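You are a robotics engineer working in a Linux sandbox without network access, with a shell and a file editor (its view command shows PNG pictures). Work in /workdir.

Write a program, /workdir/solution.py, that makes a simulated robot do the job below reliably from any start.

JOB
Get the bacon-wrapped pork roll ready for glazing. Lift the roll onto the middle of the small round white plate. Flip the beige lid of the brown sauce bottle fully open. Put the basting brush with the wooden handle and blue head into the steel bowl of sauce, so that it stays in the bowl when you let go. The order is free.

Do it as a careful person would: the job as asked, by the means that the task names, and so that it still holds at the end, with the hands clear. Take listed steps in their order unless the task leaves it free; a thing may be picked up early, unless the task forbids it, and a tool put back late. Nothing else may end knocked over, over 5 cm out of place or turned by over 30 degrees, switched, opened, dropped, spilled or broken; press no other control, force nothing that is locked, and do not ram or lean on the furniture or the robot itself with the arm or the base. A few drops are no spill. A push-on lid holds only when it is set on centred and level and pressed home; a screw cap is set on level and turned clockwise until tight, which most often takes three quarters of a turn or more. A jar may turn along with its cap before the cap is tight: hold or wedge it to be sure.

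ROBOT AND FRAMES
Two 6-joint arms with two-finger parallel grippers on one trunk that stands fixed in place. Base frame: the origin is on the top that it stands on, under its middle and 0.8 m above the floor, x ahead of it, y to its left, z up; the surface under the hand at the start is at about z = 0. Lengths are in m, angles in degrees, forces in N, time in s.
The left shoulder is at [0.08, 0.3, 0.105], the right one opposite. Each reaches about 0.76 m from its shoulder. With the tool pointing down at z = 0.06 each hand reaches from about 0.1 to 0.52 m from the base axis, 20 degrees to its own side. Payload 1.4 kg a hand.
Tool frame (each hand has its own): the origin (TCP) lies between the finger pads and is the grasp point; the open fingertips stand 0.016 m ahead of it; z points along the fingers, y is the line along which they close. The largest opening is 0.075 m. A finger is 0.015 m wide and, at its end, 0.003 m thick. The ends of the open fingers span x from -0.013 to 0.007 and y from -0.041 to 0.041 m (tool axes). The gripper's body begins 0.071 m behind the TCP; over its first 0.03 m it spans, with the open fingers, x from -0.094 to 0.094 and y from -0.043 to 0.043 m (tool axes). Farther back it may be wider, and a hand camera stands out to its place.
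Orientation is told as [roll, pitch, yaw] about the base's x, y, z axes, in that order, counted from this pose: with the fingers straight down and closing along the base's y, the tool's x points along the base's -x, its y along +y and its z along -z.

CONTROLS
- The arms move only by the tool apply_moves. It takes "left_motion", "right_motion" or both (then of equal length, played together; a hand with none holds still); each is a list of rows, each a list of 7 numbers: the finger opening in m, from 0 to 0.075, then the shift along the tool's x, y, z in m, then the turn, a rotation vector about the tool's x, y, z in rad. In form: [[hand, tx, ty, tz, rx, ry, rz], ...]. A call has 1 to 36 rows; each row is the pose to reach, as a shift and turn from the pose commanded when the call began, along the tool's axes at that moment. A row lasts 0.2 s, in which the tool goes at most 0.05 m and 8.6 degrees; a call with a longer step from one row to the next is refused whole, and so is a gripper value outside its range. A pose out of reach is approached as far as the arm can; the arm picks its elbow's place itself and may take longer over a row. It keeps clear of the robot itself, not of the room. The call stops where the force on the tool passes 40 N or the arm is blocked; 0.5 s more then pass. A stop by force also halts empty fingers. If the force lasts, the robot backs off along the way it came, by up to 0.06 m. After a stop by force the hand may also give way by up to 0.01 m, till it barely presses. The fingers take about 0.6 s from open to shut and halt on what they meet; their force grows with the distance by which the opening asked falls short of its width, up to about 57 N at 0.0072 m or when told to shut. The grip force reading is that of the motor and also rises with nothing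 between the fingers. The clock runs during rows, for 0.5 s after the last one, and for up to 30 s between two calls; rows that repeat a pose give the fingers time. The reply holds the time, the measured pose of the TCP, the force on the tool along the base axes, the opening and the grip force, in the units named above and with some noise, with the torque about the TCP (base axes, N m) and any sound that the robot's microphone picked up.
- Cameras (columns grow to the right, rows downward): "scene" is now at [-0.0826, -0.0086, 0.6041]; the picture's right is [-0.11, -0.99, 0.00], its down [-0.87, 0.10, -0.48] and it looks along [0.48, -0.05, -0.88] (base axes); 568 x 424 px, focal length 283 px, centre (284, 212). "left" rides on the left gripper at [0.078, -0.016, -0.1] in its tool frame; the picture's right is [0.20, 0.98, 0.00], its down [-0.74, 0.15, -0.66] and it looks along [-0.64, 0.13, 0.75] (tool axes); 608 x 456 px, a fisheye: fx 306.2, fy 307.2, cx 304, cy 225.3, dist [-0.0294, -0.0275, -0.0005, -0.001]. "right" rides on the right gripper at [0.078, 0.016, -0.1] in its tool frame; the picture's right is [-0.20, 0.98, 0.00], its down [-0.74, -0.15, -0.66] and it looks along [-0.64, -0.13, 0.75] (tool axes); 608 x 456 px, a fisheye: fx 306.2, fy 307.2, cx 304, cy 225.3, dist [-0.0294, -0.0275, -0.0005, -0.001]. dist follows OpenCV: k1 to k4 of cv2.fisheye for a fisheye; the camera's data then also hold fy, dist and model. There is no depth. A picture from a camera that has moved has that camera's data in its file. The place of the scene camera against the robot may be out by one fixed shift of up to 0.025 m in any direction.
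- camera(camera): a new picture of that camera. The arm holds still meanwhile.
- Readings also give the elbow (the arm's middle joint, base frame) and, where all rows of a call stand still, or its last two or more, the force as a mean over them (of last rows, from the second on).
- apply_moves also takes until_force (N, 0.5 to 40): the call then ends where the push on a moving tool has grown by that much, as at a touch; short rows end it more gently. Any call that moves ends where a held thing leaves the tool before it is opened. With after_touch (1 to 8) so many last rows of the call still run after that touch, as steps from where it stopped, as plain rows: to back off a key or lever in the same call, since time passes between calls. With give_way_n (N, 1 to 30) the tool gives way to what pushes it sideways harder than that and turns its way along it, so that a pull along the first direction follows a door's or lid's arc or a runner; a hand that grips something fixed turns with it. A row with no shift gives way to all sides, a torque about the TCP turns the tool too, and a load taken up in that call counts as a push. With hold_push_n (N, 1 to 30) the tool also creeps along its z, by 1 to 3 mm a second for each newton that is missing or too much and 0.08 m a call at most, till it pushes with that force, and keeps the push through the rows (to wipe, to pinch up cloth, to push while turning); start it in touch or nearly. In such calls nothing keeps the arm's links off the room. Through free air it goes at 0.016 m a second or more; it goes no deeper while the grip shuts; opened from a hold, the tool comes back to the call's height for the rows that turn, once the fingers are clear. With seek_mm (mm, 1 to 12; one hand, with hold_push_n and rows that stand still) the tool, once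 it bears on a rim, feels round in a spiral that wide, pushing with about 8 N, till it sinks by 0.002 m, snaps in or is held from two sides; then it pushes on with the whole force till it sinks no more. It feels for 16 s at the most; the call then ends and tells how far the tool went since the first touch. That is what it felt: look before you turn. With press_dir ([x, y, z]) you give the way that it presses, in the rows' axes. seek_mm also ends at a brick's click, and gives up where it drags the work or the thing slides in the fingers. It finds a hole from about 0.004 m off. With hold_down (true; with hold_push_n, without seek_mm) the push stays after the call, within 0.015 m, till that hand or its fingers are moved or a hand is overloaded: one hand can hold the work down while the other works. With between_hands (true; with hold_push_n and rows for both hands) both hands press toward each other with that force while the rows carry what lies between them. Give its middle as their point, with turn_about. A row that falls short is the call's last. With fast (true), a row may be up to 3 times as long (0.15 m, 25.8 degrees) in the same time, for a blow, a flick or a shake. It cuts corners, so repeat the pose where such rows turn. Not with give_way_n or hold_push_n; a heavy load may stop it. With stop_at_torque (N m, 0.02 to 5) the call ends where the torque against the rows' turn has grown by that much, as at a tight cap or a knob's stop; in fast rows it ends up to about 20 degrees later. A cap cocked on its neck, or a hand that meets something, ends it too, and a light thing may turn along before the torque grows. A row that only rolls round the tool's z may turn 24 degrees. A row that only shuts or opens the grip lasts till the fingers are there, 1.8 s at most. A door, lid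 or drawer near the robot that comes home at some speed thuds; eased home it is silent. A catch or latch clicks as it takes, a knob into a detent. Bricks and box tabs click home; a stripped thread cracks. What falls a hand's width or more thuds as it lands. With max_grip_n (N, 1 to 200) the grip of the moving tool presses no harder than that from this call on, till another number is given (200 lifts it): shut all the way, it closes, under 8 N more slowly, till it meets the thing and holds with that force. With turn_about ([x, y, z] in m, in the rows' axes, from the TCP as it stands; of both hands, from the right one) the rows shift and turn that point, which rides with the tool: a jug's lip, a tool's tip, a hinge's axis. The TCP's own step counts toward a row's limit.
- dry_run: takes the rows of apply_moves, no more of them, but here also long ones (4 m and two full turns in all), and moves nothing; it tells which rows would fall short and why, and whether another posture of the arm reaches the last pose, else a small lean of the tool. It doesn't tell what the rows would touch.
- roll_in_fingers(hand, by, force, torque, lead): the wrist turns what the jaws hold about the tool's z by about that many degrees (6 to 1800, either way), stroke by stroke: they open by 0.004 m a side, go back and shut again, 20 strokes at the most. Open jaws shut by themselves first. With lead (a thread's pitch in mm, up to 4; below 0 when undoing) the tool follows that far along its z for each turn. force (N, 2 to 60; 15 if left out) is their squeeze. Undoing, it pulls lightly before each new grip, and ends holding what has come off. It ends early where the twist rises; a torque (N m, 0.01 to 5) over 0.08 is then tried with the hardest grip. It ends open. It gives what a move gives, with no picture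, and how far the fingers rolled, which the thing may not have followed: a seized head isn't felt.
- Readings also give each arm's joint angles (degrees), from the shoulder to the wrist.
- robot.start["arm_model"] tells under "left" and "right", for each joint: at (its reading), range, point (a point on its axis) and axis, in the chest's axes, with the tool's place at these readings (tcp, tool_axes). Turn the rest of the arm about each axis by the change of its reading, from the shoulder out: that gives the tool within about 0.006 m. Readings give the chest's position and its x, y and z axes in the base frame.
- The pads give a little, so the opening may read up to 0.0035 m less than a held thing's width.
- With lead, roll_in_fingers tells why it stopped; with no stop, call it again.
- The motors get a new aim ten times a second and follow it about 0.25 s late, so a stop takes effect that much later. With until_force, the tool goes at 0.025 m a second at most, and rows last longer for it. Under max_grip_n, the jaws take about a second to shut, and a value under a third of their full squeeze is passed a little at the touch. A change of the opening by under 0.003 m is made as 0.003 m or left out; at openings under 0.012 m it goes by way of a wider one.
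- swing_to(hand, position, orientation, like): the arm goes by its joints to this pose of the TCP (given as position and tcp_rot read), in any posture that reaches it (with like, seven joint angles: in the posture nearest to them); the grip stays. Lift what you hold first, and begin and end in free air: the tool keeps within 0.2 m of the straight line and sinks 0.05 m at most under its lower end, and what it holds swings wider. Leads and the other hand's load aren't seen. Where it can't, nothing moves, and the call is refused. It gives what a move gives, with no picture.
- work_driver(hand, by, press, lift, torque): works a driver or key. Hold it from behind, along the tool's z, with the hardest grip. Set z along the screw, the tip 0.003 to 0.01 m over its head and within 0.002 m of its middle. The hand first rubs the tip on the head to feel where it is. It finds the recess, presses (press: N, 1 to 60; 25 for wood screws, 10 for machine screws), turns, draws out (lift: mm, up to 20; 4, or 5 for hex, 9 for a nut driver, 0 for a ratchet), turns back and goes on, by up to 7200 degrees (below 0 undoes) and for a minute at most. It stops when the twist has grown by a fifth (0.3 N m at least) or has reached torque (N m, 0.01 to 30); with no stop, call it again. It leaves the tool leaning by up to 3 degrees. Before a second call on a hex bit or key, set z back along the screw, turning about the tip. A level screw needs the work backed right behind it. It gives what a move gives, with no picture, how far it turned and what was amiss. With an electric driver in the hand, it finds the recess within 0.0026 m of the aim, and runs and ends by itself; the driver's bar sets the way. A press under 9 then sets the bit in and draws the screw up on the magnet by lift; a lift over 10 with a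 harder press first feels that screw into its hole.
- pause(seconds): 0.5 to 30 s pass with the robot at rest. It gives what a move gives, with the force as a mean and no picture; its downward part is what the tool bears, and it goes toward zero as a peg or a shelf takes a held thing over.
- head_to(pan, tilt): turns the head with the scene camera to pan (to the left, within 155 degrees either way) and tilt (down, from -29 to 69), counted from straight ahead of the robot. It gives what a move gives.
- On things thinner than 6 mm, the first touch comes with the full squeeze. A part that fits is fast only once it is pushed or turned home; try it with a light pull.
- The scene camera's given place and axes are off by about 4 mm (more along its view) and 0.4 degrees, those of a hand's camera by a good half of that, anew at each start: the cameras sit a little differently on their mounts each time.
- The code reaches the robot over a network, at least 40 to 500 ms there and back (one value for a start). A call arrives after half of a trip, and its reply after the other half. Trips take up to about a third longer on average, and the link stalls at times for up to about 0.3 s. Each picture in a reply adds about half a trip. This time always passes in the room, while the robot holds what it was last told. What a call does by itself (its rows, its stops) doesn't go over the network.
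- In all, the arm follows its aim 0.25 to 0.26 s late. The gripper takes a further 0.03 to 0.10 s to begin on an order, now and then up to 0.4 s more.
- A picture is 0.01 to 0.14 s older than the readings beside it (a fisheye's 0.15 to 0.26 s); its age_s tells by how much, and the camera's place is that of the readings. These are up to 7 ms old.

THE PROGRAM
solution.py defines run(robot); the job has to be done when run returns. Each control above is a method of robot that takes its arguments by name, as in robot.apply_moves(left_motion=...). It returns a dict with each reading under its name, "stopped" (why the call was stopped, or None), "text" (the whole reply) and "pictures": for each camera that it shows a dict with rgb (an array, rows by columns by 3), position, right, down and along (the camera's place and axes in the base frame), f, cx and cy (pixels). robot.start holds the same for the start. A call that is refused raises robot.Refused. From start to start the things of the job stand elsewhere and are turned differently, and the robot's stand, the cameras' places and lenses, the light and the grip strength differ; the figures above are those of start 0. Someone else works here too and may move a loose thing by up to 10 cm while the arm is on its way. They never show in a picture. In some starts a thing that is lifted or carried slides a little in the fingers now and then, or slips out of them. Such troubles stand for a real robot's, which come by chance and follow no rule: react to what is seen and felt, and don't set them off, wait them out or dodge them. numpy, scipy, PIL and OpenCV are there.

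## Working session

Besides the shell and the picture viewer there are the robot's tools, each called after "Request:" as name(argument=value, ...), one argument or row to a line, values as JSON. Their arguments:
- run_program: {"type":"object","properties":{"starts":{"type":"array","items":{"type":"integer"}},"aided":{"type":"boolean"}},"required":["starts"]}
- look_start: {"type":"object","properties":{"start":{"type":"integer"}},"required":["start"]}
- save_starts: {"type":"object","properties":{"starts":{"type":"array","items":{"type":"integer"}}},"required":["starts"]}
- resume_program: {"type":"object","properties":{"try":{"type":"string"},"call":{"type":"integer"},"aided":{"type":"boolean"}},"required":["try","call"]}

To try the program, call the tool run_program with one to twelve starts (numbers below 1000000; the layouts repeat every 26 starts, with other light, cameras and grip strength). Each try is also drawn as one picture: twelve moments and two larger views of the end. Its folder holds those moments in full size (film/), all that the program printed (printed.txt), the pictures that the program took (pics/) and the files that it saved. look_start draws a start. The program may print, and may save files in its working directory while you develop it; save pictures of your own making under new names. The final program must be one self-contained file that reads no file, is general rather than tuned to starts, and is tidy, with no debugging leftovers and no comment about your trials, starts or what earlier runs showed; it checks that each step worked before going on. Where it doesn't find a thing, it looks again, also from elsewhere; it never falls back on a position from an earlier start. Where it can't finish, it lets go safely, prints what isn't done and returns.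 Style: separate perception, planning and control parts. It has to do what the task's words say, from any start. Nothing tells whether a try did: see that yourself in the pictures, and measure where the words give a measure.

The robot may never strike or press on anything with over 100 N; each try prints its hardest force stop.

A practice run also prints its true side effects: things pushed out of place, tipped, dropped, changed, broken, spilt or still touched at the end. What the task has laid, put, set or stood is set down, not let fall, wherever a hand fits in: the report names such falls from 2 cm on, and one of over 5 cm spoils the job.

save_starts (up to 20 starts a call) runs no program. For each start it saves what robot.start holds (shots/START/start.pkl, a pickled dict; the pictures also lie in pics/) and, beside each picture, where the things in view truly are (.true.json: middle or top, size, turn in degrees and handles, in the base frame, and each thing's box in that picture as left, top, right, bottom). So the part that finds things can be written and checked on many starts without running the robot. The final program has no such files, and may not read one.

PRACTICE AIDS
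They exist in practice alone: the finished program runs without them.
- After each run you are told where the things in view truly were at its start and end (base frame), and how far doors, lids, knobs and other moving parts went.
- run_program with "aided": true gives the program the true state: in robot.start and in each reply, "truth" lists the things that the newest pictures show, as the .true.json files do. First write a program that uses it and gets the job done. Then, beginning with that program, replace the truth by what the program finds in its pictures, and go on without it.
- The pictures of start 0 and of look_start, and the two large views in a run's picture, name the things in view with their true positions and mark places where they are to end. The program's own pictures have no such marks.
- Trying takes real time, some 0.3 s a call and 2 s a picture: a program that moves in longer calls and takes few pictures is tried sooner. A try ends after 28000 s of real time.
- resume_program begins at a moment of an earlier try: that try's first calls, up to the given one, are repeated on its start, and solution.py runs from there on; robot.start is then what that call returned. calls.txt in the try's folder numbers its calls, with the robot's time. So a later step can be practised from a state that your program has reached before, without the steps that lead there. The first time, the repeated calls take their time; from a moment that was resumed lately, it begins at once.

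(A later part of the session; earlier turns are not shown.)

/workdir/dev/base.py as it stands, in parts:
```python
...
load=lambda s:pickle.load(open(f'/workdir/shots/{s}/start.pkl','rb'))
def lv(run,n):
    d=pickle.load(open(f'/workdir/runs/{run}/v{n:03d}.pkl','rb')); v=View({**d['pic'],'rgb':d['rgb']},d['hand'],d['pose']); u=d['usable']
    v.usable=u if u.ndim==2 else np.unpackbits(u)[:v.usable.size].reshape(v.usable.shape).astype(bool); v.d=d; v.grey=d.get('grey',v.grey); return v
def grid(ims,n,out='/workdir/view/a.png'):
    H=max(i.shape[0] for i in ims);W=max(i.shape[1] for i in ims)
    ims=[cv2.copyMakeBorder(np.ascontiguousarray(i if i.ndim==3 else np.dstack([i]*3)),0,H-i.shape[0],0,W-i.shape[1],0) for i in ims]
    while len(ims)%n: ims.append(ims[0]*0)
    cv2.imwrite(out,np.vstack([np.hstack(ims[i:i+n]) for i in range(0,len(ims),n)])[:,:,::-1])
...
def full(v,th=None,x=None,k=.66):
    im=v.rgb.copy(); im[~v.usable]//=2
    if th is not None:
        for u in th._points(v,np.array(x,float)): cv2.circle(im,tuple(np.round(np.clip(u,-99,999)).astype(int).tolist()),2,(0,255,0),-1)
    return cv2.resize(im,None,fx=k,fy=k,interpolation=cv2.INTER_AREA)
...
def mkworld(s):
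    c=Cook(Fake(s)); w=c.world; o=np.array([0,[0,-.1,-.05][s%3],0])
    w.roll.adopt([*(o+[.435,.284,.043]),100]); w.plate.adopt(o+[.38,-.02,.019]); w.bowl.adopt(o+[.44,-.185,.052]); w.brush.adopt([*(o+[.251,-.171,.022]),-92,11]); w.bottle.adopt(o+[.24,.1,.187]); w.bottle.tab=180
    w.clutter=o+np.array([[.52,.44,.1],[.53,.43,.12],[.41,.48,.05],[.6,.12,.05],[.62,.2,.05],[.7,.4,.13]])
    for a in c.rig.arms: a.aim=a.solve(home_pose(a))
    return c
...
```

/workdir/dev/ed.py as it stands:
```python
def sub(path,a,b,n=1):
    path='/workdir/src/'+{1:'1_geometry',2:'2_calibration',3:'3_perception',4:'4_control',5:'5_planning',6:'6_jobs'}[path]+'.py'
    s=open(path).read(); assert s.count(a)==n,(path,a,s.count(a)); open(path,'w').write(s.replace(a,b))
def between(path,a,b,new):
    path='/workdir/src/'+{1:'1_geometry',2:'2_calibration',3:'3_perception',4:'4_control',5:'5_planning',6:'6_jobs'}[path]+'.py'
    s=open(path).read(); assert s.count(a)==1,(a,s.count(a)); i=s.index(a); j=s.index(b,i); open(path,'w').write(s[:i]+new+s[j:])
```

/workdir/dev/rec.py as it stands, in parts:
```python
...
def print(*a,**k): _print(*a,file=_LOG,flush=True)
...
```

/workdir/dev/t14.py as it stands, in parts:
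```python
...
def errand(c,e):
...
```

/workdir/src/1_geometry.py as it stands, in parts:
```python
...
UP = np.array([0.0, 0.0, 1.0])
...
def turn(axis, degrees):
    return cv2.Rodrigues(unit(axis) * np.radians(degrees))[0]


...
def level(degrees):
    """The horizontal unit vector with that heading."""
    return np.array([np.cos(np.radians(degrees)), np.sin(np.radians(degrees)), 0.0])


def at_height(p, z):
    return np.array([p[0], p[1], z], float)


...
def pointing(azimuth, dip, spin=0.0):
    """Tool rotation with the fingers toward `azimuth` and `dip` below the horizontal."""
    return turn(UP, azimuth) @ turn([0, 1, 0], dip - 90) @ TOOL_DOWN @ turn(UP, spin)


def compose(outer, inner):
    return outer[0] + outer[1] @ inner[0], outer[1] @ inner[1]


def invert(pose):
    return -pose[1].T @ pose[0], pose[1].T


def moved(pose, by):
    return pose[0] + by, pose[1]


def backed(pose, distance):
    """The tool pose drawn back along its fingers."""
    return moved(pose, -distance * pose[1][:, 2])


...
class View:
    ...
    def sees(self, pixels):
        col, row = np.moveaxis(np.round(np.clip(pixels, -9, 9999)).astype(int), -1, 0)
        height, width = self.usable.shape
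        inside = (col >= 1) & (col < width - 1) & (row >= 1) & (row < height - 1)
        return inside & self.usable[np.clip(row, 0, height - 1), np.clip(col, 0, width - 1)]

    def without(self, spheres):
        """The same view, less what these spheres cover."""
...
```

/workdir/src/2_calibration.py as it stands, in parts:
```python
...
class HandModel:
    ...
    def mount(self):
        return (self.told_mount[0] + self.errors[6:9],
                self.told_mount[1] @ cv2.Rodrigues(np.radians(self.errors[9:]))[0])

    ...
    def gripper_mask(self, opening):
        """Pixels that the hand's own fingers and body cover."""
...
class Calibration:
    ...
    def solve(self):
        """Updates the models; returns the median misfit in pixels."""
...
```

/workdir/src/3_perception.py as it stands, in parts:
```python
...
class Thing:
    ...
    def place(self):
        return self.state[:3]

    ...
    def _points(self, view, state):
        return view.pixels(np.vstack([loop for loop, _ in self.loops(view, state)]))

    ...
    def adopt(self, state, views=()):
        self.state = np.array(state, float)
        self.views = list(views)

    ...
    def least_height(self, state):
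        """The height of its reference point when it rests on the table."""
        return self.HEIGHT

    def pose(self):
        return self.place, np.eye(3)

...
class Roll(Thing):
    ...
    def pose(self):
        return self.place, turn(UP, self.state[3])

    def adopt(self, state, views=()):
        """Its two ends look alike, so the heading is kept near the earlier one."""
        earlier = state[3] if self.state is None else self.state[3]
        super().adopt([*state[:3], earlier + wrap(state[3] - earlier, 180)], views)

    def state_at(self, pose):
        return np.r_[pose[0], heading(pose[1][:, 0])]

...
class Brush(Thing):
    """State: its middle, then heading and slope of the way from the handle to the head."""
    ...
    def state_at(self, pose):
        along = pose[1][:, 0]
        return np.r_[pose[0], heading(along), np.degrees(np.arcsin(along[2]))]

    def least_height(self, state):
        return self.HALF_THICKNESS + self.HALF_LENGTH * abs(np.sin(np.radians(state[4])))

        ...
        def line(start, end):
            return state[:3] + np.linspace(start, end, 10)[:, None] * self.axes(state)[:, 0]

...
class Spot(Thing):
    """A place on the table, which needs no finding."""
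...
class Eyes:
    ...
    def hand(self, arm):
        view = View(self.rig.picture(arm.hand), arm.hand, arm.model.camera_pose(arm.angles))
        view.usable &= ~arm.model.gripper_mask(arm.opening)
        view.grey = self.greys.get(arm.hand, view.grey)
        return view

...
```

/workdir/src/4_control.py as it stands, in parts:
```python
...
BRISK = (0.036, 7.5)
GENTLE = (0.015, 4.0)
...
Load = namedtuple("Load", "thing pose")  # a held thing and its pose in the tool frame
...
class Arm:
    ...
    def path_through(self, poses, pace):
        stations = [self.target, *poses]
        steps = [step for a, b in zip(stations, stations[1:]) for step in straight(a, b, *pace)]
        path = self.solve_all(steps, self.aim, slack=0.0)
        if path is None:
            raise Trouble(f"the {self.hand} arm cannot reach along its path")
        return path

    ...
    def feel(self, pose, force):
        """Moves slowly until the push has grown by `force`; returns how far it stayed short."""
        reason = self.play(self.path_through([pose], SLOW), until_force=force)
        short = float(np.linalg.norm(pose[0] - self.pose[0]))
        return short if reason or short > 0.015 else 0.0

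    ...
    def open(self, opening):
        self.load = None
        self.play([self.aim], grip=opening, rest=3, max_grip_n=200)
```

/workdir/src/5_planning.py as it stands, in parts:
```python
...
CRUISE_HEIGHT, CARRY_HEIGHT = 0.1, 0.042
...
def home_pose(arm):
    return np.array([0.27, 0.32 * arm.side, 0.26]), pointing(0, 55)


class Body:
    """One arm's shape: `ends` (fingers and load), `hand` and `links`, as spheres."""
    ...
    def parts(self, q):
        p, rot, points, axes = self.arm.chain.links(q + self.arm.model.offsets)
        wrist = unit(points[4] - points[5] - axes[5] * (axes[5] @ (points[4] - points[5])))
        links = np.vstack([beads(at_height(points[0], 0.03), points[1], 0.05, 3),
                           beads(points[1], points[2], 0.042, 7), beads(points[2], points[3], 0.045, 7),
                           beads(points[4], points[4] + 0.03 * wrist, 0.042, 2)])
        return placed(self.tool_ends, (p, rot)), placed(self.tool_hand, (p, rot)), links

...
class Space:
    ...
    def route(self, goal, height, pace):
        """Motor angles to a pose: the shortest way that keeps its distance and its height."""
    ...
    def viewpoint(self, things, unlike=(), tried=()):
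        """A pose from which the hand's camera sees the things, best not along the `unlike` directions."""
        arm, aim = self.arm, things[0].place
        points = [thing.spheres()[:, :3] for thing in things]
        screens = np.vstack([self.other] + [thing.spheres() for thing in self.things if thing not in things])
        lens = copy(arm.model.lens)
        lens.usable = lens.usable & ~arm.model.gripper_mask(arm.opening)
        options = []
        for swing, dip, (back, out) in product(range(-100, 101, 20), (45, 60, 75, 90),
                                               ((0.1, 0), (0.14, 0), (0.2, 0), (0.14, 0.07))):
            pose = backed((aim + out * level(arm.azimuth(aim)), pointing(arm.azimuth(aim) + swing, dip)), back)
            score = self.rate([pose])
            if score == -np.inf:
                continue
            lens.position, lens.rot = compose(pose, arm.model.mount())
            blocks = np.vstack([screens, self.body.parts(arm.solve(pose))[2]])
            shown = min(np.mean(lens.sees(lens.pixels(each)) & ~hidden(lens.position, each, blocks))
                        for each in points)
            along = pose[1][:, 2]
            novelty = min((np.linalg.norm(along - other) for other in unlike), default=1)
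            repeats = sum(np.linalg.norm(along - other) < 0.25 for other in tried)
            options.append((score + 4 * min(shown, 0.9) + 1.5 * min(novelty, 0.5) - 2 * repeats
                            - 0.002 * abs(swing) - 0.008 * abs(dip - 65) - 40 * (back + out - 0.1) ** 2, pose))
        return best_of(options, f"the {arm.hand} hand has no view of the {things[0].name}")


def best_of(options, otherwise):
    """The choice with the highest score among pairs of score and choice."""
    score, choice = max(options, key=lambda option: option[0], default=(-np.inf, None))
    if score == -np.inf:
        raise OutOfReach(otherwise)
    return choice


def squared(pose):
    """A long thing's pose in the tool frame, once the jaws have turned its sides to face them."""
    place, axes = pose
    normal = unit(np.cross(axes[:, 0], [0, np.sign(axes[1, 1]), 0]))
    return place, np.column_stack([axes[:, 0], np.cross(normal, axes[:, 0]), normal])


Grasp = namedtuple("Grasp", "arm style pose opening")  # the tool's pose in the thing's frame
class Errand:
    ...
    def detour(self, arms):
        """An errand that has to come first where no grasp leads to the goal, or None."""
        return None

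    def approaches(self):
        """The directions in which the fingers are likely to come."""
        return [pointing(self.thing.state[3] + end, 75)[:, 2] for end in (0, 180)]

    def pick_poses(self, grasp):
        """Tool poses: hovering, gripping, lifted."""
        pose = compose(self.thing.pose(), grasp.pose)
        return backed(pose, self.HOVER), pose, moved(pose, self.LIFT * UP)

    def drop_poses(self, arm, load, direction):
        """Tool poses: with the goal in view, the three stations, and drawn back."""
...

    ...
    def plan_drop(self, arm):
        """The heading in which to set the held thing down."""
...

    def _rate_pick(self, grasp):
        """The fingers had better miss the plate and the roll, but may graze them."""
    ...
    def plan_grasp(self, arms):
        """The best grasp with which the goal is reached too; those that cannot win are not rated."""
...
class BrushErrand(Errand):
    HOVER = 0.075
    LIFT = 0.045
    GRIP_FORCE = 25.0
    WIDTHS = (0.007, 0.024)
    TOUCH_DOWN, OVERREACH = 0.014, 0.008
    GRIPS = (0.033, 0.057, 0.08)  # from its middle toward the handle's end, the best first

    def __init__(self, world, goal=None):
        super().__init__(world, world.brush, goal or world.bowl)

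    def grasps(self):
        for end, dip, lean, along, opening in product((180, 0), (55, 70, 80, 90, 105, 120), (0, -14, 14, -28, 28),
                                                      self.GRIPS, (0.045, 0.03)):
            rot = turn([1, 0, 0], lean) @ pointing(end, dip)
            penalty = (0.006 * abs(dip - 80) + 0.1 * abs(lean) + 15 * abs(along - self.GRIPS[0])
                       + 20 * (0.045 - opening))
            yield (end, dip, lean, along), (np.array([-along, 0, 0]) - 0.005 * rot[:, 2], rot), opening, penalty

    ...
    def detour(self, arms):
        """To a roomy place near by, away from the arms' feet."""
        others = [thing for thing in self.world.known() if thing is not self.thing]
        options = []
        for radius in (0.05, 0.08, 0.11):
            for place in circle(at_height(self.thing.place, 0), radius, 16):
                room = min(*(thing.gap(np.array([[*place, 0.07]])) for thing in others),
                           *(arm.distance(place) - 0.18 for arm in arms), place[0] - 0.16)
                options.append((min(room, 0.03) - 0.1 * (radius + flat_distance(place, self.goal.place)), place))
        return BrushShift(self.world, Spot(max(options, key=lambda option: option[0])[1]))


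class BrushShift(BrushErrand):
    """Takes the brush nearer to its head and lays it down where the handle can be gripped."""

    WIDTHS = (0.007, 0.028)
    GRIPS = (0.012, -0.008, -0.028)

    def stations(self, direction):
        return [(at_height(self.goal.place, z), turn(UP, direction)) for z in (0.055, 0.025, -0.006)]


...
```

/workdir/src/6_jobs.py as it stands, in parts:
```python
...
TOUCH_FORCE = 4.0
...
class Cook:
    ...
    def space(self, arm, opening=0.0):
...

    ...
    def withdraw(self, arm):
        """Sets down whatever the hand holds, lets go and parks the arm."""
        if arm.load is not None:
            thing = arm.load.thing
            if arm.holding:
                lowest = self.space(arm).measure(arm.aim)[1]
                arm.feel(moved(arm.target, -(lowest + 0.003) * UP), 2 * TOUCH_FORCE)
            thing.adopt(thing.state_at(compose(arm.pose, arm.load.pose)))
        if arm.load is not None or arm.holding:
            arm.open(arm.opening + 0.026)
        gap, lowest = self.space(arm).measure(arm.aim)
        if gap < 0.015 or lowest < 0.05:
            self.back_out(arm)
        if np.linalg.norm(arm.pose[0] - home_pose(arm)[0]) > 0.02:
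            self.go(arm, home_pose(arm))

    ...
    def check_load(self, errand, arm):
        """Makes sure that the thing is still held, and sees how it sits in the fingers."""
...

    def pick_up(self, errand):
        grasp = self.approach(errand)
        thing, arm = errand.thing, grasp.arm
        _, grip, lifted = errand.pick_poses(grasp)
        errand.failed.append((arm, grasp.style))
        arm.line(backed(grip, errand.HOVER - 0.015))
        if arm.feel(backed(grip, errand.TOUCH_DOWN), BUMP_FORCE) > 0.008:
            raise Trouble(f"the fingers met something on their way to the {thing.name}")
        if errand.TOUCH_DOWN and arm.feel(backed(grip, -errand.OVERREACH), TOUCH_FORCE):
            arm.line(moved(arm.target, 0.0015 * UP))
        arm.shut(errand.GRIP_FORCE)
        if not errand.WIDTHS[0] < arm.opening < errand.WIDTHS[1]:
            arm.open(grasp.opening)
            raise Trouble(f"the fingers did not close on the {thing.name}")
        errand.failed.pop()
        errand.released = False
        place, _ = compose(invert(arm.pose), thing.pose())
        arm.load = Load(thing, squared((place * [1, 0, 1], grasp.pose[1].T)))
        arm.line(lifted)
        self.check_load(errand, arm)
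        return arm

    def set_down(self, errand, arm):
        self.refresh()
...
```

```bash
cd /workdir; cat dev/t21.py; cat dev/resume.py; cat dev/inject2.py; cat dev/moves.py; python dev/moves.py 018 2>&1 | tail -30
```

```text
exec(open('/workdir/dev/base.py').read())
rng=np.random.default_rng(int(sys.argv[2]))
for i in range(int(sys.argv[1])):
    s=1+(i%4==3); c=mkworld(s); w=c.world
    w.roll.adopt([*(w.plate.place+[0,0,.011]),100])
    while True:
        st=[rng.uniform(.1,.19),rng.uniform(-.36,-.17),.005,-92+rng.uniform(-80,80),0] if i else [.146,-.219,.006,335,0]
        w.brush.adopt(st); S=w.brush.spheres()
        d=np.abs(S[:,:2]-[.06,-.3])-[.04,.1]
        if not i or d.max(1).min()>.008: break
    e=BrushErrand(w); t=time.time()
    try: g=e.plan_grasp(c.rig.arms); print(s,np.round(st,3),'direct',g.arm.hand,g.style,round(time.time()-t,1),flush=True); continue
    except Trouble as x: pass
    d=e.detour(c.rig.arms)
    try:
        g=d.plan_grasp(c.rig.arms); arm=g.arm; P=d.pick_poses(g); arm.aim=c.space(arm,g.opening).route(P[0],CRUISE_HEIGHT,BRISK)[-1]; arm.aim=arm.path_through([P[1],P[2]],GENTLE)[-1]
        arm.load=Load(e.thing,squared(invert(g.pose))); c.rig.reply[arm.hand+'_gripper_width']=.016; h=d.plan_drop(arm); D=d.drop_poses(arm,arm.load,h); c.space(arm).route(D[0],CARRY_HEIGHT,GENTLE)
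        arm.load=None; arm.aim=arm.solve(home_pose(arm)); w.brush.adopt([*at_height(d.goal.place,.005),h,0]); g2=e.plan_grasp(c.rig.arms)
        print(s,np.round(st,3),'shift',g.arm.hand,g.style,d.goal.place.round(3),h,'then',g2.style,round(time.time()-t,1),flush=True)
    except Trouble as x: print(s,np.round(st,3),'FAIL',x,d.goal.place.round(3),round(time.time()-t,1),flush=True)


# ---- dev only: start from the middle of a try
_run0=run
def run(robot):
    st=dict(robot.start); st['pictures']={h:robot.camera(camera=h)['pictures'][h] for h in HANDS}
    if 'arm_model' not in st: st['arm_model']=pickle.load(open('/workdir/shots/0/start.pkl','rb'))['arm_model']; print('borrowed arm model')
    robot.start=st
    _run0(robot)


# ---- dev only: shifted beliefs
_rng=np.random.default_rng()
_todo={'roll','plate','bowl','bottle'}
_R=dict(roll=.05,plate=.1,bowl=.058,bottle=.032)
def _shift(w,th):
    if th.name not in _todo: return
    _todo.discard(th.name)
    for _ in range(300):
        d=_rng.uniform(.05,.1)*level(_rng.uniform(0,360)); p=th.place+d
        if p[0]<.47 and p[0]>.22 and all(flat_distance(p,getattr(w,n).place)>_R[n]+_R[th.name]-.01 for n in _R if n!=th.name and not(n=='roll' and th.name=='plate')): break
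    else: return
    th.state[:3]+=d; th.views=[]; dlog('INJECT shift',th.name,d)
_pg=Errand.plan_grasp
def _w(self,arms): _shift(self.world,self.thing); return _pg(self,arms)
Errand.plan_grasp=_w
_pd=Errand.plan_drop
def _w(self,arm): _shift(self.world,self.goal); return _pd(self,arm)
Errand.plan_drop=_w
_ch=LidPlan.choose.__func__
def _w(cls,world,rig): _shift(world,world.bottle); return _ch(cls,world,rig)
LidPlan.choose=classmethod(_w)
import glob,re,sys,numpy as np
n=0
for d in sorted(glob.glob('/workdir/runs/0[1-9]*')):
    try: L=open(d+'/log.txt').read().split('\n')
    except: continue
    if int(d.split('/')[-1][:3])<int(sys.argv[1]): continue
    n+=1; last={}; touched=set(); picks=0; out=[]; cur=None
    for l in L:
        m=re.match(r'\s+detect (\w+) .* T \[(.*?)\] *(\S*)',l)
        if m:
            p=np.array([float(x) for x in m[2].split(',')]); k=m[1]
            if k in last and k not in touched and np.hypot(*(p-last[k])[:2])>.02 and k!='bottle' or k=='bottle' and k in last and np.hypot(*(p-last[k])[:2])>.047: out.append(f'{k} moved {(p-last[k]).round(3)} {m[3]}')
            last[k]=p
            if k in('roll','brush') and 'scene' not in l: cur=k
        if 'shut<pick_up' in l: touched.add(cur)
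        if 'left the tool' in l and l.startswith('#'): out.append('slip '+cur+' '+l.split()[4]+' '+re.search(r'row \d+',l)[0])
    if out: print(d.split('/')[-1],out)
print(n)
018_start5 ['brush moved [-0.004  0.098 -0.017] -53.0']
019_start16 ['brush moved [-0.015  0.069 -0.016] -94.0']
019_start17 ['brush moved [-0.011  0.058 -0.016] -94.0', 'slip brush go<set_down row 7']
019_start18 ['brush moved [-0.082 -0.041 -0.016] -95.0']
019_start20 ['slip brush go<set_down row 10']
019_start22 ['brush moved [-0.079  0.005 -0.016] -105.0']
021_start29 ['brush moved [ 0.001  0.055 -0.017] -98.0', 'slip brush _run<pick_up row 4', 'slip brush _run<go row 10']
021_start31 ['brush moved [-0.013  0.051 -0.016] -91.0', 'brush moved [-0.01   0.026  0.   ] -92.0']
022_start33 ['slip brush _run<pick_up row 4']
023_start38 ['slip roll pick_up<carry row 3']
023_start39 ['brush moved [-0.111  0.047 -0.017] -27.0']
Traceback (most recent call last):
  File "/workdir/dev/moves.py", line 16, in <module>
    if 'left the tool' in l and l.startswith('#'): out.append('slip '+cur+' '+l.split()[4]+' '+re.search(r'row \d+',l)[0])
                                                              ~~~~~~~^~~~
TypeError: can only concatenate str (not "NoneType") to str
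```

```bash
cd /workdir; grep -E "go<inspect" runs/033_start83/log.txt | tail -20 | cut -c1-90 | head -8; cat > dev/t27.py <<'E'
exec(open('/workdir/dev/base.py').read())
b=Brush(); run=sys.argv[1]
grid([full(lv(run,int(k)),b,[0.144,-0.267,.005,-72,0],.6) for k in sys.argv[2:]],3)
E
python dev/t27.py 033_start83 88 89 90 109 110 111 112 114 115
```

```text
#343 r t723 cpu15.1 go<inspect n7 aim [ 0.186 -0.263  0.17 ] err [2.1 1.7 0.8] F [-0.8, 0.
#345 r t725 cpu0.7 go<inspect n1 aim [ 0.186 -0.263  0.17 ] err [1.4 1.1 0.1] F [-0.7, 0.8
#347 r t728 cpu0.7 go<inspect n4 aim [ 0.148 -0.265  0.156] err [-2.1 -0.6  0.4] F [0.9, 0
#349 r t731 cpu0.7 go<inspect n4 aim [ 0.186 -0.263  0.17 ] err [-0.1 -0.7 -0.4] F [0.6, 1
#353 r t737 cpu0.5 go<inspect n7 aim [ 0.186 -0.263  0.17 ] err [1.6 0.2 0.2] F [0.8, 0.1,
#355 r t740 cpu0.8 go<inspect n1 aim [ 0.186 -0.263  0.17 ] err [1.5 0.2 0.1] F [0.4, -0.6
#357 r t742 cpu0.7 go<inspect n4 aim [ 0.148 -0.265  0.156] err [ 1.3 -0.5 -0.9] F [0.7, -
#359 r t745 cpu0.7 go<inspect n4 aim [ 0.186 -0.263  0.17 ] err [ 0.7 -0.7  0.7] F [-1.0, 
```

View /workdir/view/a.png

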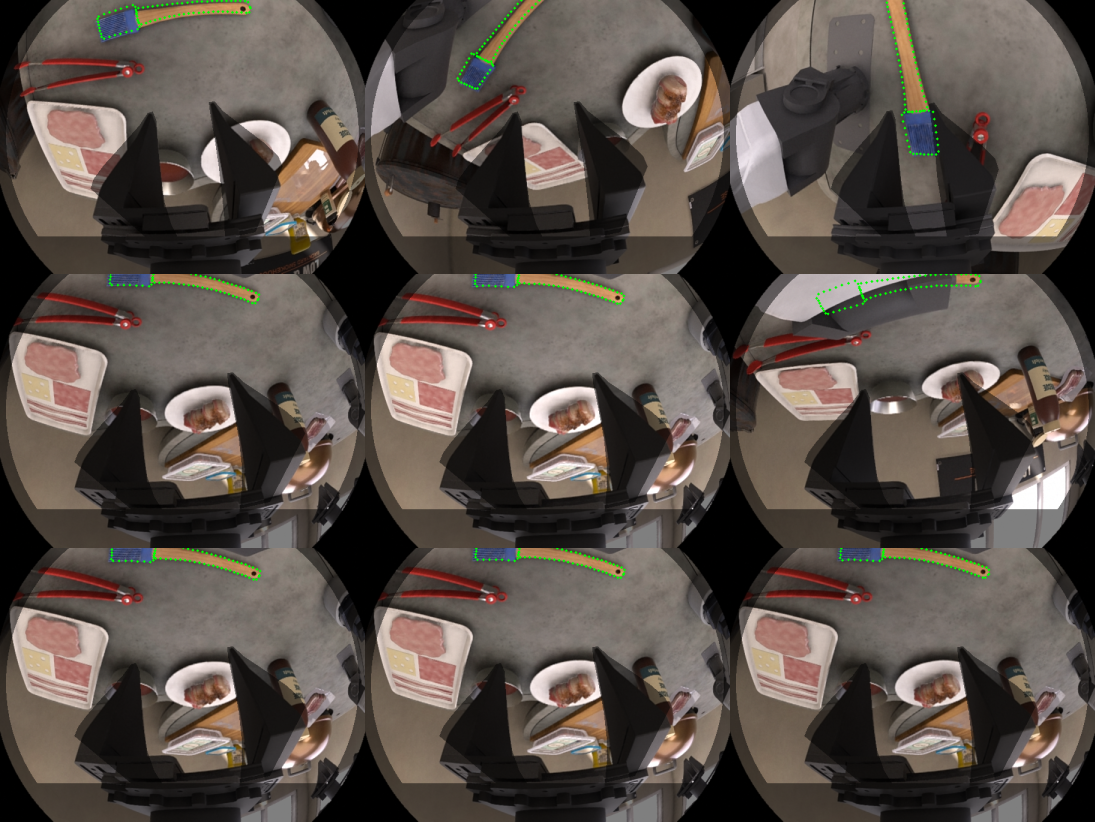

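```bash
cd /workdir; cat > dev/t28.py <<'E'
exec(open('/workdir/dev/base.py').read())
# coverage of the zone next to the right foot: which grasps exist at all (pick only)
rng=np.random.default_rng(int(sys.argv[2]))
for i in range(int(sys.argv[1])):
    s=1+(i%3==2); c=mkworld(s); w=c.world
    w.roll.adopt([*(w.plate.place+[0,0,.011]),100])
    p=w.brush.place+rng.uniform(.07,.115)*level(rng.uniform(135,235))
    st=[*p[:2],.005,-92+rng.uniform(-25,25),0] if i else [.148,-.268,.005,-72,0]
    w.brush.adopt(st); e=BrushErrand(w); out=[]
    for arm in c.rig.arms:
        for leans in ((0,),(-7,7),(-14,14)):
            ok={}
            for end,dip,lean,along in product((180,0),(45,55,70,80,90,105,120),leans,(.08,.057,.033,.012,-.008,-.028)):
                rot=turn([1,0,0],lean)@pointing(end,dip); g=Grasp(arm,None,(np.array([-along,0,0])-.005*rot[:,2],rot),.035)
                r=e._rate_pick(g)
                if r>-np.inf: ok[along]=max(ok.get(along,0),r)
            out.append(f"{arm.hand[0]}{abs(leans[0])}:"+''.join('.' if a not in ok else str(min(9,int(ok[a]*5))) for a in (.08,.057,.033,.012,-.008,-.028)))
    print(s,np.round(st[:2],3),round(st[3]),*out,flush=True)
E
(python dev/t28.py 20 1 > /tmp/a.txt & python dev/t28.py 20 2 > /tmp/b.txt; wait); cat /tmp/a.txt; tail -n +2 /tmp/b.txt
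```

```text
1 [ 0.148 -0.268] -72 l0:...... l7:6..... l14:765... r0:...... r7:...... r14:.....4
1 [ 0.202 -0.329] -101 l0:...... l7:...... l14:65.... r0:999998 r7:999999 r14:999998
2 [ 0.181 -0.276] -97 l0:666... l7:76.... l14:66.... r0:887665 r7:998766 r14:998766
1 [ 0.181 -0.207] -79 l0:999866 l7:998666 l14:997776 r0:998777 r7:999878 r14:899988
1 [ 0.159 -0.251] -78 l0:66.... l7:7665.. l14:877766 r0:75.... r7:65..45 r14:655444
2 [ 0.167 -0.222] -110 l0:6866.. l7:99865. l14:9986.. r0:96865. r7:987765 r14:997665
1 [ 0.171 -0.234] -104 l0:5.56.. l7:7755.. l14:9865.. r0:665655 r7:887775 r14:998875
1 [ 0.152 -0.241] -93 l0:966... l7:966... l14:8776.. r0:556... r7:6655.. r14:7765..
2 [ 0.179 -0.31 ] -81 l0:...... l7:666... l14:65.... r0:555567 r7:555677 r14:555668
1 [ 0.161 -0.243] -109 l0:35.... l7:76.5.. l14:986... r0:55.5.. r7:767655 r14:976654
1 [ 0.138 -0.284] -111 l0:...... l7:...... l14:5..... r0:...... r7:655... r14:665...
2 [ 0.168 -0.274] -86 l0:65.... l7:6665.. l14:666... r0:75.... r7:765555 r14:865444
1 [ 0.167 -0.198] -91 l0:99966. l7:998766 l14:998677 r0:876665 r7:788776 r14:799986
1 [ 0.18  -0.214] -85 l0:998766 l7:997666 l14:99777. r0:998766 r7:999877 r14:999987
2 [ 0.146 -0.248] -104 l0:965... l7:966... l14:966... r0:565... r7:6755.. r14:7665..
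1 [ 0.144 -0.282] -91 l0:6..... l7:6..... l14:75.... r0:5..... r7:5..... r14:64....
1 [ 0.161 -0.219] -76 l0:9866.. l7:997766 l14:998777 r0:886555 r7:886555 r14:876555
2 [ 0.167 -0.277] -107 l0:66.... l7:76.... l14:65.... r0:87665. r7:77765. r14:988654
1 [ 0.156 -0.225] -113 l0:.36... l7:.87... l14:7876.. r0:55.... r7:66.55. r14:876654
1 [ 0.169 -0.342] -73 l0:...... l7:...... l14:...... r0:...578 r7:..5578 r14:..4579
1 [ 0.165 -0.209] -87 l0:99765. l7:998666 l14:997776 r0:776655 r7:888765 r14:899865
2 [ 0.159 -0.176] -114 l0:579976 l7:889986 l14:999986 r0:777.6. r7:987765 r14:998665
1 [ 0.174 -0.3  ] -89 l0:6..... l7:665... l14:7..... r0:655555 r7:665555 r14:765556
1 [ 0.174 -0.269] -84 l0:66.... l7:76666. l14:776... r0:665555 r7:765556 r14:875556
2 [ 0.166 -0.249] -69 l0:66.... l7:877666 l14:986666 r0:5..556 r7:6.5566 r14:654566
1 [ 0.151 -0.261] -108 l0:5..... l7:7..... l14:86.... r0:5.5... r7:6565.. r14:76654.
1 [ 0.166 -0.28 ] -72 l0:...... l7:655... l14:77765. r0:....56 r7:..4556 r14:.44455
2 [ 0.149 -0.197] -71 l0:68766. l7:898776 l14:999976 r0:8875.5 r7:9875.5 r14:987555
1 [ 0.168 -0.309] -112 l0:...... l7:6..... l14:5..... r0:87765. r7:887654 r14:997544
1 [ 0.183 -0.24 ] -73 l0:987666 l7:986665 l14:97775. r0:766788 r7:877888 r14:887788
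2 [ 0.174 -0.286] -85 l0:6..... l7:6666.. l14:66.... r0:655555 r7:755556 r14:765556
1 [ 0.163 -0.281] -87 l0:6..... l7:66.... l14:776... r0:55.... r7:65...4 r14:754444
1 [ 0.142 -0.269] -72 l0:...... l7:5..... l14:75.... r0:...... r7:...... r14:......
2 [ 0.174 -0.281] -92 l0:66.... l7:665... l14:66.... r0:875555 r7:876555 r14:986655
1 [ 0.152 -0.252] -91 l0:76.... l7:865... l14:7775.. r0:555... r7:665... r14:7754..
1 [ 0.186 -0.225] -115 l0:...... l7:.5466. l14:65666. r0:886765 r7:997776 r14:999777
2 [ 0.149 -0.222] -72 l0:766... l7:876666 l14:997766 r0:76.... r7:865..4 r14:965.44
1 [ 0.144 -0.259] -68 l0:...... l7:...... l14:665... r0:...... r7:...... r14:.....4
1 [ 0.169 -0.322] -97 l0:...... l7:...... l14:...... r0:7555.. r7:765555 r14:865544
```

```bash
cd /workdir; cp -r src src_bak033; python - <<'E'
exec(open('dev/ed.py').read())
# viewpoints
sub(5,"""        lens.usable = lens.usable & ~arm.model.gripper_mask(arm.opening)
        options = []
        for swing, dip, (back, out) in product(range(-100, 101, 20), (45, 60, 75, 90),
                                               ((0.1, 0), (0.14, 0), (0.2, 0), (0.14, 0.07))):
""","""        lens.usable = ndimage.binary_erosion(lens.usable, iterations=20) & ~arm.model.gripper_mask(arm.opening)
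        options = []
        for swing, dip, (back, out) in product(range(-120, 121, 20), (45, 60, 75, 90, 105),
                                               ((0.1, 0), (0.14, 0), (0.2, 0), (0.1, 0.06), (0.14, 0.07))):
""")
# grasps
sub(5,"""    GRIPS = (0.033, 0.057, 0.08)  # from its middle toward the handle's end, the best first
""","""    GRIPS = (0.033, 0.057, 0.08)  # from its middle toward the handle's end, the best first
    LEANS = (0, -7, 7)            # of the fingers, round the handle
""")
sub(5,"""        for end, dip, lean, along, opening in product((180, 0), (55, 70, 80, 90, 105, 120), (0, -14, 14, -28, 28),
                                                      self.GRIPS, (0.045, 0.03)):
""","""        for end, dip, lean, along, opening in product((180, 0), (45, 55, 70, 80, 90, 105, 120),
                                                      self.LEANS, self.GRIPS, (0.045, 0.03)):
""")
sub(5,"""        return BrushShift(self.world, Spot(max(options, key=lambda option: option[0])[1]))
""","""        shift = BrushShift(self.world, Spot(best_of(options, "there is no room for the brush")))
        shift.failed = self.failed
        return shift
""")
sub(5,'''    """Takes the brush nearer to its head and lays it down where the handle can be gripped."""
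''','''    """Takes the brush wherever a hand can, and lays it down where the handle can be gripped well."""
''')
sub(5,"""    GRIPS = (0.012, -0.008, -0.028)
""","""    GRIPS = (0.012, -0.008, -0.028, 0.033, 0.057, 0.08)
    LEANS = (0, -7, 7, -14, 14)
""")
# touch-down
sub(6,"""        if errand.TOUCH_DOWN and arm.feel(backed(grip, -errand.OVERREACH), TOUCH_FORCE):
            arm.line(moved(arm.target, 0.0015 * UP))
        arm.shut""","""        if errand.TOUCH_DOWN:
            self.touch_down(arm, backed(grip, -errand.OVERREACH), errand.WIDTHS[1])
        arm.shut""")
sub(6,"""    def pick_up(self, errand):
""",'''    def touch_down(self, arm, deepest, width):
        """Brings the fingertips to just above the support. Leaning ones get lower once they are narrowed."""
        if not arm.feel(deepest, TOUCH_FORCE):
            return
        arm.line(moved(arm.target, 0.0015 * UP))
        if abs(deepest[1][2, 1]) > 0.07:
            arm.open(width)
            arm.feel(moved(arm.target, -0.008 * UP), TOUCH_FORCE)
            arm.line(moved(arm.target, 0.001 * UP))

    def pick_up(self, errand):
''')
sub(6,"""        errand.failed.pop()
        errand.released = False
""","""        errand.released = False
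""")
sub(6,"""        self.check_load(errand, arm)
        return arm
""","""        self.check_load(errand, arm)
        errand.failed.pop()
        return arm
""")
sub(6,"""            thing.adopt(thing.state_at(compose(arm.pose, arm.load.pose)))
        if arm.load is not None or arm.holding:""","""            state = thing.state_at(compose(arm.pose, arm.load.pose))
            thing.adopt(state if arm.holding else [*state[:2], thing.least_height(state), *state[3:]])
        if arm.load is not None or arm.holding:""")
sub(5,"    WIDTHS = (0.007, 0.028)\n","    WIDTHS = (0.007, 0.027)\n")
E
cat > dev/t29.py <<'E'
exec(open('/workdir/dev/base.py').read())
rng=np.random.default_rng(int(sys.argv[2]))
for i in range(int(sys.argv[1])):
    s=1+(i%4==3); c=mkworld(s); w=c.world
    w.roll.adopt([*(w.plate.place+[0,0,.011]),100])
    p=w.brush.place+rng.uniform(.085,.12)*level(rng.uniform(150,230))
    st=[*p[:2],.005,-92+rng.uniform(-30,40),0] if i else [.148,-.268,.005,-72,0]
    w.brush.adopt(st); e=BrushErrand(w); t=time.time(); tag=f'{s} {np.round(st[:2],3)} {round(st[3])}'
    def view(arm):
        tried=[]; out=[]
        for k in range(2):
            try: pose=c.space(arm).viewpoint([w.brush],e.approaches(),tried)
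            except Trouble: out.append(None); continue
            tried.append(pose[1][:,2]); lens=copy(arm.model.lens); lens.position,lens.rot=compose(pose,arm.model.mount())
            lens.usable=lens.usable&~arm.model.gripper_mask(.075); lens=lens.without(Body(arm,.075).parts(arm.solve(pose))[2][:-2])
            out.append(round(float(lens.sees(w.brush._points(lens,w.brush.state)).mean()),2))
        return out
    tag+=f' views {view(c.rig.arms[1])}'
    try: g=e.plan_grasp(c.rig.arms); print(tag,'direct',g.arm.hand,g.style,round(time.time()-t,1),flush=True); continue
    except Trouble as x: pass
    d=e.detour(c.rig.arms)
    try:
        g=d.plan_grasp(c.rig.arms); arm=g.arm
        if arm.hand=='left': tag+=f' left {view(arm)}'
        P=d.pick_poses(g); arm.aim=c.space(arm,g.opening).route(P[0],CRUISE_HEIGHT,BRISK)[-1]; arm.aim=arm.path_through([P[1],P[2]],GENTLE)[-1]
        arm.load=Load(e.thing,squared(invert(g.pose))); c.rig.reply[arm.hand+'_gripper_width']=.016; h=d.plan_drop(arm); D=d.drop_poses(arm,arm.load,h); c.space(arm).route(D[0],CARRY_HEIGHT,GENTLE)
        arm.load=None; arm.aim=arm.solve(home_pose(arm)); w.brush.adopt([*at_height(d.goal.place,.005),h,0]); g2=e.plan_grasp(c.rig.arms)
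        print(tag,'shift',g.arm.hand,g.style,g.opening,d.goal.place[:2].round(3),h,'then',g2.style,round(time.time()-t,1),flush=True)
    except Trouble as x: print(tag,'FAIL',x,d.goal.place.round(3),round(time.time()-t,1),flush=True)
E
(python dev/t29.py 22 1 > /tmp/a.txt & python dev/t29.py 22 2 > /tmp/b.txt; wait); cat /tmp/a.txt; tail -n +2 /tmp/b.txt
```

```text
1 [ 0.148 -0.268] -72 views [1.0, 0.53] shift right (0, 90, -14, -0.028) 0.03 [ 0.258 -0.268] 290 then (180, 80, 0, 0.033) 15.7
1 [ 0.188 -0.336] -100 views [0.9, 0.95] direct right (180, 80, 0, 0.033) 3.6
1 [ 0.17 -0.33] -93 views [0.94, 0.9] direct right (180, 90, 0, 0.057) 4.5
2 [ 0.159 -0.172] -69 views [1.0, 1.0] direct right (180, 80, 0, 0.057) 2.7
1 [ 0.147 -0.264] -67 views [1.0, 1.0] shift right (0, 105, -7, -0.028) 0.03 [ 0.257 -0.264] 290 then (180, 80, 0, 0.033) 18.0
1 [ 0.156 -0.281] -113 views [0.7, 0.89] direct right (180, 80, -7, 0.033) 5.4
1 [ 0.155 -0.247] -104 views [0.55, 0.69] direct right (180, 90, -7, 0.033) 6.1
2 [ 0.141 -0.206] -88 views [0.89, 0.81] direct right (180, 80, 0, 0.08) 7.0
1 [ 0.17  -0.358] -71 views [0.83, 0.69] direct right (0, 90, -7, 0.033) 5.5
1 [ 0.148 -0.257] -111 views [0.6, 0.82] direct right (180, 90, 0, 0.08) 5.9
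1 [ 0.134 -0.294] -114 views [0.6, 0.9] direct right (180, 105, -7, 0.033) 5.5
2 [ 0.161 -0.278] -79 views [1.0, 1.0] shift right (0, 105, 0, -0.028) 0.03 [ 0.271 -0.278] 280 then (180, 80, 0, 0.033) 17.9
1 [ 0.147 -0.218] -85 views [0.81, 0.92] direct right (180, 90, 0, 0.033) 4.8
1 [ 0.159 -0.228] -77 views [0.53, 0.98] direct right (180, 80, 0, 0.057) 4.0
1 [ 0.141 -0.305] -104 views [0.54, 0.86] direct right (180, 80, -7, 0.08) 5.2
2 [ 0.139 -0.242] -86 views [0.7, 0.89] direct right (180, 105, 0, 0.057) 7.0
1 [ 0.145 -0.236] -65 views [0.82, 0.72] direct right (180, 90, -7, 0.08) 6.1
1 [ 0.16 -0.33] -109 views [1.0, 1.0] direct right (180, 80, 0, 0.057) 3.5
1 [ 0.142 -0.242] -116 views [0.72, 0.7] direct right (180, 90, 0, 0.08) 5.7
2 [ 0.162 -0.293] -61 views [0.66, 1.0] shift right (0, 90, 0, -0.028) 0.045 [ 0.272 -0.293] 300 then (180, 90, 0, 0.033) 10.8
1 [ 0.15  -0.257] -122 views [0.75, 0.73] direct right (180, 105, 0, 0.057) 5.7
1 [ 0.156 -0.321] -64 views [0.73, 0.83] shift right (0, 90, 0, -0.008) 0.045 [ 0.266 -0.321] 300 then (180, 90, 0, 0.033) 8.9
1 [ 0.146 -0.227] -80 views [0.8, 0.73] direct right (180, 80, 0, 0.057) 3.5
1 [ 0.144 -0.242] -118 views [0.75, 0.82] direct right (180, 90, 0, 0.08) 5.7
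2 [ 0.164 -0.257] -83 views [0.87, 0.47] direct right (180, 80, 0, 0.08) 4.4
1 [ 0.161 -0.278] -75 views [1.0, 1.0] shift right (0, 90, -7, 0.012) 0.03 [ 0.263 -0.32 ] 280 then (180, 80, 0, 0.033) 15.8
1 [ 0.158 -0.306] -54 views [0.72, 0.83] shift right (0, 90, 0, -0.008) 0.045 [ 0.268 -0.306] 310 then (0, 90, 0, 0.033) 8.5
1 [ 0.142 -0.274] -109 views [0.75, 0.67] direct right (180, 105, 0, 0.057) 5.5
2 [ 0.156 -0.239] -60 views [0.88, 0.81] shift right (0, 90, 0, -0.008) 0.03 [ 0.266 -0.239] 300 then (180, 80, 0, 0.033) 12.6
1 [ 0.139 -0.262] -57 views [0.89, 1.0] shift right (0, 105, -7, -0.028) 0.03 [ 0.249 -0.262] 300 then (180, 80, 0, 0.033) 17.0
1 [ 0.159 -0.315] -114 views [0.7, 1.0] direct right (180, 90, 0, 0.033) 3.7
1 [ 0.165 -0.25 ] -60 views [1.0, 0.9] shift right (0, 90, 0, 0.012) 0.03 [ 0.267 -0.292] 300 then (180, 90, 0, 0.033) 11.4
2 [ 0.165 -0.288] -77 views [0.88, 1.0] shift right (0, 90, 0, -0.028) 0.03 [ 0.275 -0.288] 280 then (180, 80, 0, 0.033) 13.0
1 [ 0.154 -0.29 ] -80 views [1.0, 1.0] shift right (0, 90, -14, -0.028) 0.03 [ 0.264 -0.29 ] 280 then (180, 80, 0, 0.033) 18.8
1 [ 0.136 -0.281] -60 views [0.65, 0.86] shift right (0, 105, -7, -0.028) 0.03 [ 0.246 -0.281] 300 then (180, 80, 0, 0.033) 17.6
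1 [ 0.165 -0.334] -87 views [0.65, 0.83] direct right (0, 90, -7, 0.033) 5.6
2 [ 0.142 -0.216] -85 views [0.78, 0.89] direct right (180, 80, 0, 0.08) 6.6
1 [ 0.165 -0.236] -119 views [0.83, 0.83] direct right (180, 90, 0, 0.057) 4.7
1 [ 0.142 -0.283] -59 views [0.87, 0.75] shift right (0, 105, 0, -0.028) 0.045 [ 0.252 -0.283] 300 then (180, 80, 0, 0.033) 15.1
1 [ 0.137 -0.273] -54 views [0.72, 0.88] shift right (0, 105, 0, -0.028) 0.03 [ 0.247 -0.273] 310 then (180, 90, 0, 0.033) 16.3
2 [ 0.161 -0.276] -93 views [0.73, 0.69] direct right (180, 80, 0, 0.057) 3.4
1 [ 0.163 -0.245] -109 views [0.77, 0.84] direct right (180, 90, 0, 0.057) 4.4
1 [ 0.152 -0.233] -121 views [0.81, 0.8] direct right (180, 105, 0, 0.033) 5.4
```

```bash
cd /workdir && ls && wc -l src/*.py && cat mk.sh && cat dev/resume.py && cat dev/log.py && ls runs 2>/dev/null | tail -5
```

```text
__pycache__
cal
dev
mk.sh
pics
runs
shots
solution.py
src
src_bak023
src_bak030
src_bak033
start0
view
   253 src/1_geometry.py
   196 src/2_calibration.py
   731 src/3_perception.py
   184 src/4_control.py
   449 src/5_planning.py
   394 src/6_jobs.py
  2207 total
#!/bin/sh
cd /workdir; cat "$@" > solution.py; python3 -m py_compile solution.py && echo built


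# ---- dev only: start from the middle of a try
_run0=run
def run(robot):
    st=dict(robot.start); st['pictures']={h:robot.camera(camera=h)['pictures'][h] for h in HANDS}
    if 'arm_model' not in st: st['arm_model']=pickle.load(open('/workdir/shots/0/start.pkl','rb'))['arm_model']; print('borrowed arm model')
    robot.start=st
    _run0(robot)


# ---- dev only
import pickle, os, sys, time
np.set_printoptions(precision=4,suppress=True,linewidth=190)
_LOG=open('log.txt','w')
def dlog(*a): print(*a,file=_LOG,flush=True)
_n=[0]; _calls=[0]; _RIG=[None]; _cpu=[time.process_time()]
_call=Rig.call
def _c(self,control,**a):
    _RIG[0]=self; _calls[0]+=1; r=_call(self,control,**a); return r
Rig.call=_c
_play=Arm.play
def _p(self,path,grip=None,rest=1,**o):
    cpu=time.process_time()-_cpu[0]
    why=_play(self,path,grip,rest,**o); r=self.rig.reply; _cpu[0]=time.process_time()
    f=sys._getframe(1); names=[]
    while f and len(names)<3:
        if f.f_code.co_name not in('run','line','_w'): names.append(f.f_code.co_name)
        f=f.f_back
    if 'survey' not in names or why: dlog(f"#{_calls[0]} {self.hand[0]} t{r['clock']:.0f} cpu{cpu:.1f} {'<'.join(names[:2])} n{len(path)} aim",self.target[0].round(3),'err',((self.pose[0]-self.target[0])*1000).round(1),'F',r[self.hand+'_contact_force'],'w',self.opening,why or '',*[l for l in r['text'].split('\n') if 'sound' in l or 'hear' in l])
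    return why
Arm.play=_p
def _save(v,rig,arm=None):
    _n[0]+=1; v.n=_n[0]
    pickle.dump(dict(rgb=v.rgb,usable=np.packbits(v.usable),pic={k:x for k,x in rig.reply['pictures'][v.camera].items() if k!='rgb'},pose=(v.position,v.rot),tool=arm and arm.pose,hand=v.camera,q=arm and arm.angles,grey=v.grey,truth=rig.reply.get('truth'),t=rig.reply['clock']),open(f'v{_n[0]:03d}.pkl','wb'))
    return v
_h=Eyes.hand; _s=Eyes.scene
Eyes.hand=lambda self,arm:_save(_h(self,arm),self.rig,arm)
Eyes.scene=lambda self:_save(_s(self),self.rig)
def _tr(name):
    key={'plate':'side plate','bowl':'steel sauce bowl','roll':'bacon-wrapped pork roll','brush':'pastry brush','bottle':'sauce flip lid'}[name]
    for t in _RIG[0].reply.get('truth') or []:
        if t['name']==key: return ('T',t.get('centre',t.get('top')),t.get('yaw',''),t.get('tilt',''),t.get('now',''))
    return ()
_det=Thing.detect
def _d(self,views,*a):
    st,su=_det(self,views,*a); dlog('   detect',self.name,'v%d'%views[-1].n,views[-1].camera,st,round(su,2),*_tr(self.name)); return st,su
Thing.detect=_d
_cl=Cook.check_load
def _w(self,e,arm):
    b=arm.load.pose; v=_cl(self,e,arm); a=arm.load.pose; dlog('   load v%d'%v.n,(a[0]*1000).round(1),'change',((a[0]-b[0])*1000).round(1),round(angle_between(a[1],b[1]),1),e.thing.state,*_tr(e.thing.name)); return v
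Cook.check_load=_w
def _wrap(cls,name,show):
    f=getattr(cls,name)
    def _w(self,*a,**k):
        r=f(self,*a,**k); dlog('  ',name,*show(self,r,*a)); return r
    setattr(cls,name,_w)
_wrap(Errand,'plan_grasp',lambda s,r,*a:(r.arm.hand,r.style,r.opening))
_wrap(Errand,'plan_drop',lambda s,r,*a:(r,))
_wrap(Bottle,'find_tab',lambda s,r,*a:(r,s.tab))
_wrap(Bottle,'find_lid',lambda s,r,*a:(r,s.angle))
_wrap(Thing,'observe',lambda s,r,*a:(s.name,r,s.state))
_wrap(Eyes,'align_scene',lambda s,r,*a:(s.scene_shift,))
_wrap(World,'set_clutter',lambda s,r,*a:(len(s.clutter),))
_wrap(Calibration,'solve',lambda s,r,*a:(round(r,2),len(s.pairs),*[np.r_[m.errors[:6],m.errors[6:9]*1000].round(1) for m in s.models.values()]))
_wrap(Cook,'hold_bottle',lambda s,r,p:(p.holder.hand,round(heading(p.hold[:,2])),round(p.hold[2,2],2),p.slant,p.dip))
_wrap(Cook,'verify',lambda s,r,e,a:(r,round(flat_distance(e.thing.place,e.goal.place),4)))
_ti=Trouble.__init__
def _t(self,*a): Exception.__init__(self,*a); dlog('TROUBLE',*a)
Trouble.__init__=_t
033_start80
033_start81
033_start82
033_start83
033_start84
```

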